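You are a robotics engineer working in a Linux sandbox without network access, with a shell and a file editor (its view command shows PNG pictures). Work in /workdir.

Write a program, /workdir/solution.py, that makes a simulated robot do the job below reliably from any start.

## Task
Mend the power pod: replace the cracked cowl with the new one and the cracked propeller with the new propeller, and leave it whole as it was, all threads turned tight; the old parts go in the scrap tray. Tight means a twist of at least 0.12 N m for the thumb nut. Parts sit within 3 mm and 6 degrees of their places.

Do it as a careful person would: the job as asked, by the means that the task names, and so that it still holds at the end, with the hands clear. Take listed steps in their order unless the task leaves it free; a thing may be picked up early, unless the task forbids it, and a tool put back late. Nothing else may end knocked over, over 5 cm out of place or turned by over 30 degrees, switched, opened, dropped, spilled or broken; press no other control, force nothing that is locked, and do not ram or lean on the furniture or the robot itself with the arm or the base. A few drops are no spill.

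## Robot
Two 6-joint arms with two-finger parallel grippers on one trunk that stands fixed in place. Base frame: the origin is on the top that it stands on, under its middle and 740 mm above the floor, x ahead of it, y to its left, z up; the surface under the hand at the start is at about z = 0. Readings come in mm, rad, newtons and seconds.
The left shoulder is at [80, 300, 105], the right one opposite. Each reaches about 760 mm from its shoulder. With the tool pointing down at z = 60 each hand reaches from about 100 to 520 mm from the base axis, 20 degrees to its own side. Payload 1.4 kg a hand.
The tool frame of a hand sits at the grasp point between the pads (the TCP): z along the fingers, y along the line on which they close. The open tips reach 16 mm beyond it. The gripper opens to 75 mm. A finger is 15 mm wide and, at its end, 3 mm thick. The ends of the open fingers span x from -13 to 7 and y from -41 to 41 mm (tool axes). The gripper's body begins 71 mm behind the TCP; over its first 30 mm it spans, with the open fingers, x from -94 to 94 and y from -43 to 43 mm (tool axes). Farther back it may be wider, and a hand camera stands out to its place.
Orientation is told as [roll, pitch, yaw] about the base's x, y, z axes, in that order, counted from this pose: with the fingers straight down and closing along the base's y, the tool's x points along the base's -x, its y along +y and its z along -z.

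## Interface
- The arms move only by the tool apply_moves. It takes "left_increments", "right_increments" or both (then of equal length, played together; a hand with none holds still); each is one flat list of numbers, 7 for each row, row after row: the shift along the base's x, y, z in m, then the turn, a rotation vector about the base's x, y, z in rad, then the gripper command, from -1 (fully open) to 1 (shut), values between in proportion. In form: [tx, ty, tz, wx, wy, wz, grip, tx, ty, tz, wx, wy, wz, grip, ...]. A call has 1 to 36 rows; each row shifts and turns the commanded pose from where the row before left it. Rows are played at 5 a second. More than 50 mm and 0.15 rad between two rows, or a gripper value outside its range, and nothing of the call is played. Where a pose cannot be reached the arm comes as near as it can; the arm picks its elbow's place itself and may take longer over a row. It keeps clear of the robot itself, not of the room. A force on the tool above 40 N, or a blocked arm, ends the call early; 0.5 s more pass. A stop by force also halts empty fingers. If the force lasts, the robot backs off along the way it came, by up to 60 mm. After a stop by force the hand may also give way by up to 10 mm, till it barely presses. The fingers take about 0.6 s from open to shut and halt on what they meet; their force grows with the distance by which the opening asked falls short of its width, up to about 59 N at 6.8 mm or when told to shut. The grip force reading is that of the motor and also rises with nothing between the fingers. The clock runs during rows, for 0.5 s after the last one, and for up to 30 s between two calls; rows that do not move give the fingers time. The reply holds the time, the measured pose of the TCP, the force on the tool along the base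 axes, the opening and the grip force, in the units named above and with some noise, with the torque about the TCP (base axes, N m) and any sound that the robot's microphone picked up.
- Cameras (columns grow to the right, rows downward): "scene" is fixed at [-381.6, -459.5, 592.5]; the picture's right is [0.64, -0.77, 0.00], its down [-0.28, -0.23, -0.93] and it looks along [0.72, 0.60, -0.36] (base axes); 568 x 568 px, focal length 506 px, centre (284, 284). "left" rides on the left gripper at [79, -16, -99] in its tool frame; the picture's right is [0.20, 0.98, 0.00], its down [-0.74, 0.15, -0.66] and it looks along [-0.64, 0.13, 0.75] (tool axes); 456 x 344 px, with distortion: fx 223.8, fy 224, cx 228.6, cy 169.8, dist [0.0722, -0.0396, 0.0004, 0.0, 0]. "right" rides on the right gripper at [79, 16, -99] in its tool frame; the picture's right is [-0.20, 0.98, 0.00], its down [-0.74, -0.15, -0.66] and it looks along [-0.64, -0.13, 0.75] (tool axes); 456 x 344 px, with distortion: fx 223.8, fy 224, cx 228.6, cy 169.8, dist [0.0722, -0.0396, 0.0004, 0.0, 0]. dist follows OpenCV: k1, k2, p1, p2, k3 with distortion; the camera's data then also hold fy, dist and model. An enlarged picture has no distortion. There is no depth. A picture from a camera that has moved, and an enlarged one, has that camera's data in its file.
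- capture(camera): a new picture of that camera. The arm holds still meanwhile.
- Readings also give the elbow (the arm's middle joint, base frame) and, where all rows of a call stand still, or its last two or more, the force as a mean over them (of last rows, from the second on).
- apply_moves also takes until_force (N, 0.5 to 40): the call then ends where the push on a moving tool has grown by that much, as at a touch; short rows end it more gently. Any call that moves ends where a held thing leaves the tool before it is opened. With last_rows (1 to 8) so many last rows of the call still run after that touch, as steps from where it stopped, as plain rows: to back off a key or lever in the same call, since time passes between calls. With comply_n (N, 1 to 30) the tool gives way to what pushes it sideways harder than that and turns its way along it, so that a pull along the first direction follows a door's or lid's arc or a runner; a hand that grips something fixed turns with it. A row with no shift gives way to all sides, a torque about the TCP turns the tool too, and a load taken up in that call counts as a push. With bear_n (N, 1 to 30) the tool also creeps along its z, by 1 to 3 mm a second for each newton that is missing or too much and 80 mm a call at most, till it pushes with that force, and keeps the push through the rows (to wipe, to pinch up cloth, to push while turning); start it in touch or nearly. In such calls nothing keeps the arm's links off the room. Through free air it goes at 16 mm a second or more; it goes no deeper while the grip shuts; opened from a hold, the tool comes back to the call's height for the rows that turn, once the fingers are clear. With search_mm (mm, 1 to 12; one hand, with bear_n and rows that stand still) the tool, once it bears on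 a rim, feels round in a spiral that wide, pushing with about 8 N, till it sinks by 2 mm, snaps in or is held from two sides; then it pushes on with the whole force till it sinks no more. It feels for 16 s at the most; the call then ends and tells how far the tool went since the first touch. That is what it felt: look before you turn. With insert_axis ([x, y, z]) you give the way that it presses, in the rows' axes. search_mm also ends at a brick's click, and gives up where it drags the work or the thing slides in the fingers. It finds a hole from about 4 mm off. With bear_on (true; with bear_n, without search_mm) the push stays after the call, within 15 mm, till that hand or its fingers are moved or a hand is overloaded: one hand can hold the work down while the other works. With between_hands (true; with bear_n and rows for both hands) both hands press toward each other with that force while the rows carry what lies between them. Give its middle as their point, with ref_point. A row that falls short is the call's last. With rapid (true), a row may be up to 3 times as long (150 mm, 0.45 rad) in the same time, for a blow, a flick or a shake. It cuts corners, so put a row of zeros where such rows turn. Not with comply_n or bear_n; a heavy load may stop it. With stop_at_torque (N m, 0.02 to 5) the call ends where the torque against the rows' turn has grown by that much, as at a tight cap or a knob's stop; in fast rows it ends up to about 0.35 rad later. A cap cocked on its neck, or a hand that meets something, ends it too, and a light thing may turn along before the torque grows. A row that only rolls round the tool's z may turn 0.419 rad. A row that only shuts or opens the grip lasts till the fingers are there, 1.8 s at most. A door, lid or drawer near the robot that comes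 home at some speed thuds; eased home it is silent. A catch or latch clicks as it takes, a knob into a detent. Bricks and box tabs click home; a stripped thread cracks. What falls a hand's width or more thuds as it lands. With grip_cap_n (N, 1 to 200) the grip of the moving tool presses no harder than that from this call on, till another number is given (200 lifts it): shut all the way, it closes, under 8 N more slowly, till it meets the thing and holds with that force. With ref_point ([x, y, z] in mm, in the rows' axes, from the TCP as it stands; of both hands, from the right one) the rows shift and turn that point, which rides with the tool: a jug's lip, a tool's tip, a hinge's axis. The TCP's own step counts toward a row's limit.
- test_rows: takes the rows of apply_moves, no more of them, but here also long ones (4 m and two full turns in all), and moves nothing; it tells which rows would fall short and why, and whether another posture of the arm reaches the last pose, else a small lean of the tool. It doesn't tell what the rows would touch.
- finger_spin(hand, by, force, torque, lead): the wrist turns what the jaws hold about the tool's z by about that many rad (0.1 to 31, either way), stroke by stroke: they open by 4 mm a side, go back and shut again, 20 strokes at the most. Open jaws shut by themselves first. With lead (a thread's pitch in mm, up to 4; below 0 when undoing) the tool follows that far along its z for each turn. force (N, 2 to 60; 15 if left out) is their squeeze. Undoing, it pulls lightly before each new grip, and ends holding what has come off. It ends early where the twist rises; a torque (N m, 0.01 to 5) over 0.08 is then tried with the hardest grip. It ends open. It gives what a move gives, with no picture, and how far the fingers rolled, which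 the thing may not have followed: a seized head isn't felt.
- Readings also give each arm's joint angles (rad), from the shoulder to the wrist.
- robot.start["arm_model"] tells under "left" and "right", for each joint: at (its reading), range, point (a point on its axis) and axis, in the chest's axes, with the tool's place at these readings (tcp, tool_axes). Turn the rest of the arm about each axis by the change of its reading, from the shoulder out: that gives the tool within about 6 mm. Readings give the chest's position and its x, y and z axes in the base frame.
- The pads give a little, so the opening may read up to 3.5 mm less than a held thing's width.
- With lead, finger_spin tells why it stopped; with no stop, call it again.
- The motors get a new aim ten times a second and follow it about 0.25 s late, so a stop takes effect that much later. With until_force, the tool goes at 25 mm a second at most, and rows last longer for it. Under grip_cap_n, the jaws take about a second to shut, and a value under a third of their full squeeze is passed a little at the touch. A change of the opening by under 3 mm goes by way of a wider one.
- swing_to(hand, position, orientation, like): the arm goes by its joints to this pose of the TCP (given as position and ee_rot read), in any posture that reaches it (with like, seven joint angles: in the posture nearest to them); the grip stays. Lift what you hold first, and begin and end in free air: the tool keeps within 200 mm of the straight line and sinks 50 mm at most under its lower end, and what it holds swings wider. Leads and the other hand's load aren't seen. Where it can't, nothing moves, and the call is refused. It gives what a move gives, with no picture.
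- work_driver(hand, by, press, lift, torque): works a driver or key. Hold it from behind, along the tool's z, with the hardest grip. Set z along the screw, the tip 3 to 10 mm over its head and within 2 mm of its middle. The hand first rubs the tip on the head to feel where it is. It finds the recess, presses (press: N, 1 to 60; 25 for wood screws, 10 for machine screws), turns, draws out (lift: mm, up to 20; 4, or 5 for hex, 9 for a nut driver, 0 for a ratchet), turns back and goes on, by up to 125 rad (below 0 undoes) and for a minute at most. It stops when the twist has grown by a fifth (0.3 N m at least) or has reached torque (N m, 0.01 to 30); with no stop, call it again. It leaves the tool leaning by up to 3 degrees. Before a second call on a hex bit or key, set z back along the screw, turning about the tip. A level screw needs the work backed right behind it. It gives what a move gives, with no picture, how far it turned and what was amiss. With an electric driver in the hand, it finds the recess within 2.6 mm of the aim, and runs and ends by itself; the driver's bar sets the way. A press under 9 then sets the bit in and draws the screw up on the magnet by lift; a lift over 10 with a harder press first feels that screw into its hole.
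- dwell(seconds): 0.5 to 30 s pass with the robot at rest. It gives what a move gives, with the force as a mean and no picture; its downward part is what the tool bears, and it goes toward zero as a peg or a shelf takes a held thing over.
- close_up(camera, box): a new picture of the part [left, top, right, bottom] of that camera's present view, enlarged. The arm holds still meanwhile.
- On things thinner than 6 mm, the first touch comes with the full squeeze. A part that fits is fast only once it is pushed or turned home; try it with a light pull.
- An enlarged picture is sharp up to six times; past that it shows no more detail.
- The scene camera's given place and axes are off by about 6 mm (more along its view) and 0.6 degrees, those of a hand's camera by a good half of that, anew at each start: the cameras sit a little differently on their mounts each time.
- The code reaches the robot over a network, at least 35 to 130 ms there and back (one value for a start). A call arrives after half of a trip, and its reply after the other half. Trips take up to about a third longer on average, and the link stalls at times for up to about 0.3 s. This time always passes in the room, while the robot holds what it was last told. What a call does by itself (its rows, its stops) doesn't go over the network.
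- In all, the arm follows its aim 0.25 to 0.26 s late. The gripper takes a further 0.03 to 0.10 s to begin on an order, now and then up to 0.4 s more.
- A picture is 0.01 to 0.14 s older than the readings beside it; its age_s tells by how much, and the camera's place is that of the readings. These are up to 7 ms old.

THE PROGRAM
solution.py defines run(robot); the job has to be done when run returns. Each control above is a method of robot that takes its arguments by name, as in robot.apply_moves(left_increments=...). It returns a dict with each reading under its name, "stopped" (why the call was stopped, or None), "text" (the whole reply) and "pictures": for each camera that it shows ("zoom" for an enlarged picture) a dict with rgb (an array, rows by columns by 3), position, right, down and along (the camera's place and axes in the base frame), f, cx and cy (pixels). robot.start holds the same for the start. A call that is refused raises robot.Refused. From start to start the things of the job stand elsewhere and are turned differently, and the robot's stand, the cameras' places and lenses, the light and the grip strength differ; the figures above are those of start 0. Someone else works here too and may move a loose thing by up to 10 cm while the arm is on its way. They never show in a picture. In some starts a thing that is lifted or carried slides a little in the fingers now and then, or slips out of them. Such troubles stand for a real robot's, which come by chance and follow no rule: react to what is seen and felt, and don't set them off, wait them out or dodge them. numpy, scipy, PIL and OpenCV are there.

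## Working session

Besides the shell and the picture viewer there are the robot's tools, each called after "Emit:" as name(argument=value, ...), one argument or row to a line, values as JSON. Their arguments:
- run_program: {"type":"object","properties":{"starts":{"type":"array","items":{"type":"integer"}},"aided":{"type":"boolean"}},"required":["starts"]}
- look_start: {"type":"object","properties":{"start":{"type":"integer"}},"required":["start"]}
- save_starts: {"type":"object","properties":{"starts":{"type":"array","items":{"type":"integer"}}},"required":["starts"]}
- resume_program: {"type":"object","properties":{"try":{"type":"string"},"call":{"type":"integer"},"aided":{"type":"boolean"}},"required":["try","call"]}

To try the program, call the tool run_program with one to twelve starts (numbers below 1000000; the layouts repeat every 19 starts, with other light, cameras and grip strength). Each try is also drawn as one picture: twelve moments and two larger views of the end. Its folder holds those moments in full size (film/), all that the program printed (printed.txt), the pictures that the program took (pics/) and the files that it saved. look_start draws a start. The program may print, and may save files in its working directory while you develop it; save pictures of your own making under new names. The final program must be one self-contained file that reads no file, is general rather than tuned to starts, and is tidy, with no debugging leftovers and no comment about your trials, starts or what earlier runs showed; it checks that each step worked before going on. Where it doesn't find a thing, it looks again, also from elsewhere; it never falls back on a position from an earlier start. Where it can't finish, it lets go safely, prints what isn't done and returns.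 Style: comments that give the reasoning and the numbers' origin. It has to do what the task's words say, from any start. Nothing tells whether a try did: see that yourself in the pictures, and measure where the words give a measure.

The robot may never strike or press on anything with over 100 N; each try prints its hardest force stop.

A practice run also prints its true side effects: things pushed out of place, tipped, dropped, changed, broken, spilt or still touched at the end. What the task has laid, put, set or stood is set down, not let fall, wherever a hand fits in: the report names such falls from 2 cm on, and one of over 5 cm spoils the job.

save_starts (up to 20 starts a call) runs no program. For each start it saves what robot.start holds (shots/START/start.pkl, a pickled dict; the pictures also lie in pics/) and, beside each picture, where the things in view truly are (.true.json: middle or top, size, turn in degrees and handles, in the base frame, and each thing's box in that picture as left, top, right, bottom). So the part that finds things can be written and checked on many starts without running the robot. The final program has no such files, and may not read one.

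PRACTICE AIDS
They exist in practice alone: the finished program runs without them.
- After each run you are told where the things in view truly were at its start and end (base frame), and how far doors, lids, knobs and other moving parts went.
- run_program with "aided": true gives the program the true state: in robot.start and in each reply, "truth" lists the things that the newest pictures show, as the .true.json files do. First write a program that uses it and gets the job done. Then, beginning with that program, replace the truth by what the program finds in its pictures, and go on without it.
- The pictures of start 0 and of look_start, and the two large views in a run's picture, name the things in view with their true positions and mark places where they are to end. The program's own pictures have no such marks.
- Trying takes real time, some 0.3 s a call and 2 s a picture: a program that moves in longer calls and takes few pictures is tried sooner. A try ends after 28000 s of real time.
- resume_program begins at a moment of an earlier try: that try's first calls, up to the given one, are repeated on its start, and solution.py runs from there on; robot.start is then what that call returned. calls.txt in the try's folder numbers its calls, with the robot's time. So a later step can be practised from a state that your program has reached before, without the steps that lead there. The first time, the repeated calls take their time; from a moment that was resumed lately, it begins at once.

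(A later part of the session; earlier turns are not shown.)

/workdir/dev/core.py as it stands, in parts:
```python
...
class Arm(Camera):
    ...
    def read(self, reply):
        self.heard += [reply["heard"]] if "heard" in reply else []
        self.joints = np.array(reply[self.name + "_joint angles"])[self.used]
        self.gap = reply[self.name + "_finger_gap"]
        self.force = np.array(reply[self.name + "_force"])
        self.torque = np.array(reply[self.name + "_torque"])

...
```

```bash
cd /workdir; for s in 0 16 17; do echo == $s; grep "VIRTUAL true\|skipped" runs/039_start$s/log.txt | cut -c1-120; done; awk '/STEP 11/{p=1} p' runs/039_start17/log.txt | grep -v "   fit\|-> None" | cut -c1-200 | head -60
```

```text
== 0
[182 327s] VIRTUAL true new cowl [373.5 545.1] believed [388.  451.7]
[182 327s]    (skipped)
[199 361s] VIRTUAL true backplate [330.8 471.4] believed [275.4 523. ]
[222 397s] VIRTUAL true new propeller [254.2 391. ] believed [267.2 474.9]
[263 443s] VIRTUAL true washer [270.9 233.5] believed [234.7 142.8]
[298 485s] VIRTUAL true thumb nut [288.9  65.1] believed [234.7 142.8]
[418 725s] VIRTUAL true cone [147.6 136.6] believed [234.7 142.8]
== 16
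[191 334s] VIRTUAL true new cowl [178.1 159.3] believed [ 88.8 132.3]
[229 383s] VIRTUAL true backplate [230.5 333.5] believed [277.9 387.9]
[263 424s] VIRTUAL true new propeller [318.4 235.2] believed [384.7 267.2]
[286 477s] VIRTUAL true washer [276.7 481.9] believed [277.9 387.9]
[315 523s] VIRTUAL true thumb nut [212.1 437.8] believed [277.9 387.9]
[405 688s] VIRTUAL true cone [182.1 387.6] believed [277.9 387.9]
== 17
[182 329s] VIRTUAL true new cowl [138.4 104.3] believed [ 47.6 136.7]
[395 404s] VIRTUAL true backplate [293.3 446.9] believed [254.8 378.6]
[419 445s] VIRTUAL true new propeller [301.6 299.8] believed [271.2 381.1]
[446 493s] VIRTUAL true washer [204.1 449.7] believed [254.8 378.6]
[471 535s] VIRTUAL true thumb nut [239.  296.7] believed [254.8 378.6]
[566 714s] VIRTUAL true cone [165.2 354.8] believed [254.8 378.6]
[566 714s] STEP 11 cone on the pod real 1128
[589 714s] PLAN cone on the pod [253.5 378.   26.1] [-0. -8. 22.]
[590 723s]     mv fetch/approach/travel 22 [252.  377.5  76.9] [ 0.5 -8.2 21.8] F [ 0.8 -0.2  1.6] Tz -0.01 gap 61.8 0.1  
[592 727s]     mv outlooks/aimed_at/travel 9 [203.1 378.4 193.1] [  0.  -12.6  22.3] F [ 1.5 -0.1  0.5] Tz 0.04 gap 74.8 0.0  
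[593 727s]   likely left cone [array([474., 418.])]
[595 732s]     mv outlooks/aimed_at/travel 14 [225.4 319.9 196.9] [-15.1  -3.8  97.5] F [0.1 0.7 1.5] Tz -0.01 gap 74.8 0.1  
[596 732s]   likely left cone [array([166., 349.]), array([ 93., 256.])]
[597 732s]    -> [163.5 355.6   0. ] [  0.    0.  112.1] TRUE [169.0, 355.0] z[0.0, 50.0] yaw 21.0 tilt 0
[693 732s] PLAN cone on the pod [163.5 355.6  27.8] [ 0.   0.  68.3]
[694 754s]     mv fetch/approach/travel 12 [164.6 355.8  75.5] [-0.1  0.  68.3] F [ 0.  -0.3  1.2] Tz 0.02 gap 62.0 0.0  
[695 754s]    -> [164.8 354.6  -1.2] [  0.   0. 111.] TRUE [169.0, 355.0] z[0.0, 50.0] yaw 21.0 tilt 0
[696 757s]     mv fetch/move/push 7 [164.5 355.3  33.8] [-0.1  0.  67.4] F [0.  0.3 0. ] Tz -0.01 gap 62.0 0.0  
[697 758s]     mv settle/move/push 3 [164.6 354.9  25.7] [-0.1  0.  67.4] F [0.  0.7 0.2] Tz 0.02 gap 62.0 0.1  
[698 759s]     mv fetch/grip 1 [164.5 354.4  25.5] [ 0.1  0.1 67.2] F [ 0.2 -0.1  0.4] Tz 0.01 gap 42.5 56.0  
[699 762s]     mv fetch/lift/push 9 [164.4 353.2  69.6] [ 0.1  0.2 67. ] F [ 0.4 -0.9 -1.5] Tz 0.0 gap 42.5 56.0  
[699 762s] TROUBLE the cone cannot be put on as it is held
[699 762s] RECOVER
[700 763s]     mv recover/grip 1 [164.6 353.4  69.8] [ 0.1  0.1 67. ] F [ 0.5  0.1 -0.8] Tz -0.01 gap 42.5 55.5  
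[702 767s]     mv recover/set_down/travel 16 [247.1 392.1 144.7] [ 0.  -0.3 25.9] F [ 0.4 -0.4  0.5] Tz 0.04 gap 42.5 56.3  
[703 767s]    grasp [-0.8 -0.3 26.6] [ -0.6  -0.2 -45.1] room [247.4 392.5 117.9] [ 0.5 -0.4 71. ] TRUE [249.0, 394.0] z[118.0, 170.0] yaw -19.0 tilt 1
[704 767s]    shares [  0. 100.]
[704 767s]   free True [248.8 392. ] on the table
[705 770s]     mv set_down/move/push 9 [248.2 393.2  40.8] [-0.4 -0.1 24.9] F [-0.7 -0.1  0.5] Tz -0.04 gap 42.5 56.0  
[706 772s]     mv set_down/touch_down/push 6 [249.2 393.2  25.7] [-0.4 -0.1 25. ] F [1.7 0.7 4.2] Tz -0.02 gap 42.5 56.2  
[707 773s]     mv set_down/release/push 2 [249.8 393.8  25.7] [-0.3  0.2 25.2] F [-2.4 -0.7  2.5] Tz -0.03 gap 42.5 56.2  
[708 774s]     mv set_down/release/grip 1 [249.5 393.6  24.8] [-0.3  0.5 25.2] F [-1.2 -0.1 -0.5] Tz -0.02 gap 57.5 0.1  
[709 776s]     mv release/move/push 7 [250.7 393.5  69.2] [-0.3  0.2 25.2] F [ 0.7  0.4 -0.8] Tz -0.02 gap 57.5 0.0  
[710 776s]    -> [247.9 393.7  -0.2] [ 0.   0.  69.8] TRUE [250.0, 394.0] z[0.0, 50.0] yaw -20.0 tilt 0
[711 780s]     mv outlooks/aimed_at/travel 10 [196.1 389.3 198.9] [  0.4 -12.5  26.2] F [ 1.  -0.4  1.2] Tz 0.04 gap 75.1 0.0  
[712 780s]   likely left cone [array([237., 390.]), array([476., 194.])]
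[713 780s]    -> [243.2 393.9   0. ] [ 0.   0.  70.3] TRUE [250.0, 394.0] z[0.0, 50.0] yaw -20.0 tilt 0
[736 780s] PLAN cone on the pod [241.9 393.2  28.5] [ 0.  -8.  27.2]
[737 788s]     mv fetch/approach/travel 9 [242.  393.1  77.1] [-0.8 -8.7 27.1] F [0.4 0.5 1.8] Tz -0.02 gap 62.0 0.1  
[738 788s]    -> [248.3 394.1  -0.9] [ 0.   0.  69.7] TRUE [250.0, 394.0] z[0.0, 50.0] yaw -20.0 tilt 0
[739 791s]     mv fetch/move/push 7 [247.1 391.9  32.8] [-0.1 -7.9 26.8] F [-0.1  0.2  0.9] Tz 0.02 gap 62.0 0.2  
[740 792s]     mv settle/move/push 3 [247.7 393.8  28. ] [-0.1 -7.8 26.8] F [ 0.9 -1.8  2.1] Tz 0.07 gap 62.0 0.1  
[741 794s]     mv fetch/grip 1 [247.8 395.   27.7] [ 0.2 -8.  26.8] F [ 0.3 -0.8  1.1] Tz 0.02 gap 42.0 56.3  
[742 796s]     mv fetch/lift/push 10 [248.3 396.4  72.4] [ 0.7 -7.7 26.7] F [ 0.5 -0.2 -1. ] Tz 0.02 gap 42.0 56.1  
[743 802s]     mv put_on/travel 23 [320.3  56.  172.1] [ -0.1  -8.1 -42.7] F [ 2.5 -0.9  1.7] Tz 0.01 gap 42.0 56.2  
[744 802s]    grasp [ 2.3 -0.3 28.6] [ -6.7   5.1 -43.9] room [322.   53.7 143. ] [ 1.1 -0.7  1. ] TRUE [316.0, 53.0] z[142.0, 194.0] yaw -89.0 tilt 1
[746 805s]     mv peck/move/push 9 [321.7  56.2 129.7] [ -1.   -7.5 -43.6] F [ 1.7 -3.2  1.3] Tz 0.01 gap 42.0 55.7  
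[747 806s]     mv put_on/peck/push 2 [321.5  56.2 131.8] [ -1.1  -8.4 -43.6] F [ 1.3 -1.5  0.6] Tz -0.01 gap 42.0 55.8  
[748 807s]     mv peck/press/push 4 [321.3  56.9 127.9] [ -1.2  -9.2 -43.5] F [ 0.8 -1.2  5.2] Tz 0.05 gap 42.0 55.6  {'heard': 'snap'}
[749 809s]     mv put_on/release/push 3 [321.5  57.2 128.3] [ -1.3  -9.5 -43.4] F [ 5.1 -6.4  3.3] Tz 0.01 gap 42.0 56.0  
[750 810s]     mv put_on/release/grip 1 [321.3  56.9 128.3] [ -1.2  -9.5 -43.5] F [ 0.1 -1.1  0.2] Tz 0.01 gap 57.0 0.1  
[751 812s]     mv release/move/push 7 [322.7  56.8 177.9] [ -1.2 -10.4 -43.5] F [-1.4  1.3 -2. ] Tz -0.04 gap 57.0 0.0  
[751 812s] RECOVER
[752 813s]     mv leave/recover/grip 1 [322.9  56.9 177.4] [ -1.4 -10.1 -43.4] F [-0.9  1.8  0. ] Tz 0.03 gap 66.7 0.1  
[753 817s]     mv leave/withdraw/travel 18 [252.3 389.4 194.5] [ 0.1 -7.4 25. ] F [ 1.2  0.2 -0.1] Tz 0.01 gap 75.0 0.2  
[753 817s] END real 1298
```

```bash
cd /workdir; grep -A22 "^\[307 " runs/039_start0/log.txt | cut -c1-200 | tail -20; echo; grep -A14 "^\[262 " runs/039_start2/log.txt | cut -c1-200; echo; grep -A14 "^\[484 " runs/039_start17/log.txt | cut -c1-200
```

```text
[309 496s]    -> [289.1  65.7   4.2] [ 0.   0.  41.3] TRUE [290.0, 69.0] z[0.0, 11.0] yaw 178.0 tilt 0
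[310 498s]     mv fetch/move/push 5 [290.1  66.8  26.8] [ -0.2 -11.8 -45.3] F [-0.1  0.5  0.1] Tz -0.03 gap 36.7 0.1  
[311 499s]     mv fetch/touch_down/push 4 [291.3  65.7  20.7] [ -0.2 -12.  -45.1] F [ 2.3 -1.8  6.3] Tz -0.01 gap 36.7 0.0  
[312 500s]     mv fetch/push 3 [290.9  66.   20.7] [ -0.2 -11.9 -45.1] F [0.9 0.1 0.9] Tz -0.02 gap 36.7 0.1  
[313 502s]     mv fetch/grip 1 [290.1  64.9  20.2] [ -0.  -11.8 -45.3] F [ 0.8 -0.1  0.2] Tz -0.03 gap 20.3 59.1  
[314 504s]     mv fetch/lift/push 7 [292.8  64.7  42.9] [ -0.1 -11.3 -45.2] F [ 1.4 -0.8 -1.2] Tz -0.01 gap 20.3 59.0  
[315 508s]     mv put_on/travel 18 [366.8 303.5 159.9] [  0.2 -12.2   0.8] F [-2.7  0.  -1.4] Tz 0.0 gap 20.3 58.9  
[316 508s]   fit 56 hold 0.71/69 [369.8 303.5 141.4] [-2.4 -0.2 87.5] d [ 6.5 -0.1 -3. ]
[316 508s]    grasp [ 3.2 -0.2 15.9] [ -9.7   1.2 -86.9] room [366.7 302.8 144.1] [-2.4  0.4 87.5] TRUE [369.0, 303.0] z[142.0, 154.0] yaw -136.0 tilt 1
[317 508s]   fit 57 pod 0.76/304 [366.1 304.7   0.1] [-0.  -0.4  0.2] d [ 0.5 -0.1  0.1]
[318 510s]     mv peck/move/push 4 [366.7 305.8 149.8] [ 0.5 -9.9  0.8] F [-1.9 -0.4  0.1] Tz 0.01 gap 20.3 59.5  
[319 511s]     mv put_on/peck/push 2 [365.6 304.3 146.6] [ 0.5 -9.6  0.7] F [-0.1  0.8  0.9] Tz -0.03 gap 20.3 58.7  
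[320 515s]     mv peck/press/push 18 [365.7 304.2 136.9] [ 0.5 -9.6  0.3] F [0.6 0.9 2.8] Tz 0.0 gap 20.3 58.9  
[321 516s]     mv press_home/press/push 3 [365.9 304.2 137.3] [  0.5 -10.    0.3] F [4.4 1.1 7.9] Tz 0.0 gap 20.3 58.6  
[322 517s]     mv put_on/release/push 3 [365.9 304.3 137. ] [  0.5 -10.1   0.1] F [-0.1 -0.3  0.7] Tz -0.01 gap 20.3 59.1  
[323 518s]     mv put_on/release/grip 1 [365.5 304.6 136.1] [ 0.4 -9.7  0.2] F [-0.9  0.2 -0.4] Tz -0.02 gap 32.1 0.1  
[324 520s]     mv release/move/push 6 [365.5 304.2 164.5] [  0.7 -12.5  -0. ] F [2.5 0.8 0.9] Tz -0.02 gap 32.1 0.0  
[324 520s] STROKE [64. 12.]
[325 522s]     mv tighten/go_to_nut/travel 6 [362.4 304.7 160.1] [  0.  -12.4   0.9] F [ 0.5 -0.4  0.7] Tz 0.03 gap 37.3 0.0  
[326 522s]   fit 58 pod 0.60/279 [365.1 304.8   0.1] [0.  0.3 0.3] d [-0.6  0.   0.1]

[262 449s]     mv fetch/push 3 [375.8 487.7  17.5] [ 0.   0.3 30.6] F [-1.6 -1.2  1.2] Tz 0.03 gap 37.3 0.3  
[263 450s]     mv fetch/grip 1 [376.  488.   17.7] [ 0.1  0.3 30.7] F [1.1 0.5 1.5] Tz 0.0 gap 19.2 55.6  
[264 452s]     mv fetch/lift/push 7 [376.3 486.3  39.5] [ 0.1  1.4 30.6] F [ 0.   0.7 -0.5] Tz -0.01 gap 19.2 55.7  
[265 456s]     mv put_on/travel 17 [368.7 303.7 163.9] [ 0.  -0.5  0.8] F [4.  0.4 3.1] Tz -0.02 gap 19.2 55.7  
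[266 456s]   fit 54 hold 0.63/58 [370.1 303.8 145.7] [-1.3 -0.4 85.3] d [ 4.3  0.2 -2.9]
[266 456s]    grasp [ 1.  -0.4 15. ] [ -0.1  -0.2 -84.5] room [368.  303.5 148.3] [-0.5 -0.3 85.3] TRUE [369.0, 306.0] z[146.0, 158.0] yaw -157.0 tilt 1
[267 456s]   fit 55 pod 0.69/263 [366.7 303.8  -0.5] [ 0.2 -0.   0.3] d [-0.3  0.3 -0.5]
[268 458s]     mv peck/move/push 5 [368.8 304.3 145.2] [-0.1  0.3  0.8] F [ 1.4 -0.2  1.2] Tz 0.01 gap 19.2 56.1  
[269 459s]     mv put_on/peck/push 2 [368.3 303.8 144.9] [-0.1  0.2  0.5] F [2.1 0.2 1.3] Tz 0.0 gap 19.2 55.9  
[270 463s]     mv peck/press/push 18 [368.5 304.  137.3] [ 0.1 -0.7  0. ] F [4.6 0.3 4.5] Tz -0.02 gap 19.2 56.0  
[271 464s]     mv press_home/press/push 3 [368.5 303.8 137.1] [ 0.1 -0.8  0. ] F [5.3 0.5 8.8] Tz -0.05 gap 19.2 56.0  
[272 466s]     mv put_on/release/push 3 [368.4 304.  137.4] [ 0.1 -1.  -0. ] F [ 5.6 -0.1  2.7] Tz 0.0 gap 19.2 55.7  
[273 466s]     mv put_on/release/grip 1 [368.5 303.7 136.9] [ 0.1 -1.  -0.1] F [0.5 0.1 0.8] Tz 0.03 gap 31.8 0.1  
[274 468s]     mv release/move/push 6 [367.4 303.7 166.4] [ 0.1 -1.2 -0.1] F [-7.1 -0.2 -4.3] Tz 0.01 gap 31.8 0.1  
[274 468s] STROKE [100.   0.]

[484 551s]     mv fetch/push 3 [238.7 294.6  15.3] [-0.1  0.3 18.8] F [ 0.7 -0.4  0.5] Tz -0.01 gap 37.1 0.1  
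[485 552s]     mv fetch/grip 1 [238.2 294.9  15.4] [-0.1  0.4 18.8] F [1.  0.8 0.3] Tz 0.01 gap 19.1 56.2  
[486 554s]     mv fetch/lift/push 7 [237.5 294.8  42.3] [ 0.   0.7 18.9] F [-0.6  0.4 -1.7] Tz -0.01 gap 19.1 56.4  
[487 559s]     mv put_on/travel 20 [323.3  52.9 158.7] [-2.5 -1.2 16.7] F [0.2 0.2 0.4] Tz -0.01 gap 19.1 55.8  
[488 559s]   fit 62 hold 0.64/56 [325.4  53.2 140.7] [-2.3 -1.9 33.6] d [-3.5 -0.8 -3.8]
[488 559s]    grasp [-0.3 -0.5 15.8] [ -0.5  -0.4 -16.8] room [323.5  52.1 143.3] [-2.2 -0.8 33.5] TRUE [319.0, 53.0] z[141.0, 153.0] yaw -94.0 tilt 2
[489 559s]   fit 63 pod 0.72/228 [321.9  54.5  -0.2] [  -0.2    0.1 -179.9] d [-0.2 -0.1 -0.2]
[490 562s]     mv peck/move/push 4 [321.6  55.6 148.3] [-0.6  0.2 17.1] F [ 0.1 -0.3  0.2] Tz -0.06 gap 19.1 55.9  
[491 563s]     mv put_on/peck/push 2 [321.2  55.1 147. ] [-0.4  0.3 16.8] F [-0.8  0.4  0.5] Tz 0.02 gap 19.1 56.3  
[492 567s]     mv peck/press/push 18 [322.   54.2 137.7] [-0.8  0.2 16.3] F [ 7.8 -5.7  6.4] Tz -0.08 gap 19.1 55.5  
[493 568s]     mv press_home/press/push 3 [322.1  55.3 136.9] [-1.1 -0.2 16.6] F [ 0.2 -1.3  5.1] Tz -0.02 gap 19.1 55.6  
[494 570s]     mv put_on/release/push 3 [322.1  55.4 137.1] [-1.1 -0.2 16.5] F [-0.5 -0.5 -0.1] Tz -0.05 gap 19.1 56.1  
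[495 571s]     mv put_on/release/grip 1 [322.   54.9 137. ] [-1.1 -0.3 16.5] F [0.3 0.2 0.3] Tz 0.02 gap 32.2 0.0  
[496 573s]     mv release/move/push 6 [321.3  55.6 161.3] [-2.7 -0.8 16.6] F [-0.6 -0.2 -1.5] Tz -0.01 gap 32.2 0.1  
[496 573s] STROKE [100.   0.]
```

```bash
cd /workdir/dev; awk 'length>120{print FILENAME":"FNR": "length}' src/*.py | tr '\n' ' '; echo; python3 - <<'E'
import ast,re,collections
s=open('core.py').read(); t=ast.parse(s)
defs=set()
for n in ast.walk(t):
    if isinstance(n,(ast.FunctionDef,ast.ClassDef)): defs.add(n.name)
    if isinstance(n,ast.Name) and isinstance(n.ctx,ast.Store): defs.add(n.id)
    if isinstance(n,ast.Attribute) and isinstance(n.ctx,ast.Store): defs.add(n.attr)
    if isinstance(n,ast.arg): defs.add(n.arg)
loads=collections.Counter()
for n in ast.walk(t):
    if isinstance(n,ast.Name) and isinstance(n.ctx,ast.Load): loads[n.id]+=1
    if isinstance(n,ast.Attribute) and isinstance(n.ctx,ast.Load): loads[n.attr]+=1
print('unused',[d for d in defs if not loads[d]])
for f in ast.walk(t):
    if isinstance(f,ast.FunctionDef):
        st={n.id for n in ast.walk(f) if isinstance(n,ast.Name) and isinstance(n.ctx,ast.Store)}|{a.arg for a in f.args.args}
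        ld={n.id for n in ast.walk(f) if isinstance(n,ast.Name) and isinstance(n.ctx,ast.Load)}
        u=st-ld-{'self','_'}
        if u: print(f.name,u)
E
grep -n "inward\|tilt_of\|BRIGHTER" core.py | head -20; cp -r src src_039
```

```text
src/20_bodies.py:48: 134 src/20_bodies.py:113: 125 src/20_bodies.py:116: 133 src/20_bodies.py:140: 125 src/20_bodies.py:206: 125 src/20_bodies.py:209: 123 src/30_vision.py:165: 133 src/30_vision.py:197: 121 src/40_arm.py:76: 129 src/40_arm.py:94: 135 src/40_arm.py:126: 122 src/40_arm.py:183: 124 src/40_arm.py:209: 121 src/50_bench.py:55: 124 src/50_bench.py:73: 124 src/50_bench.py:255: 125 src/60_job.py:33: 124 src/60_job.py:73: 141 src/60_job.py:75: 135 src/60_job.py:78: 131 src/60_job.py:109: 150 src/60_job.py:222: 123 src/60_job.py:233: 124 src/60_job.py:270: 121 src/60_job.py:341: 128 src/60_job.py:360: 128 src/60_job.py:406: 123 
unused ['force', 'tilt_of', '_', 'run', '__str__']
inside {'margin'}
inside {'margin'}
edges {'eye'}
102:def tilt_of(pose):
119:BRIGHTER = np.ones(3) / np.sqrt(3)
120:DARKER = -BRIGHTER
138:def ring(centre, radius, cue, count, inward=False):
140:    return edge_rows(np.array(centre) + radius * out, np.cross(Z, out), -out if inward else out, cue)
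221:            rows.append(edge_rows(out * self.radius_at(self.NOTCH_TOP) + Z * self.NOTCH_TOP, np.cross(Z, out), -Z, BRIGHTER))
224:                rows.append(line(out * self.radius_at(1) + Z, out * self.radius_at(9) + 9 * Z, side * np.cross(out, Z), BRIGHTER, 9))
318:                          box_outline(eye, self.PLATE, self.PLATE_FOOT, self.PLATE_TOP, BRIGHTER, 22),
```

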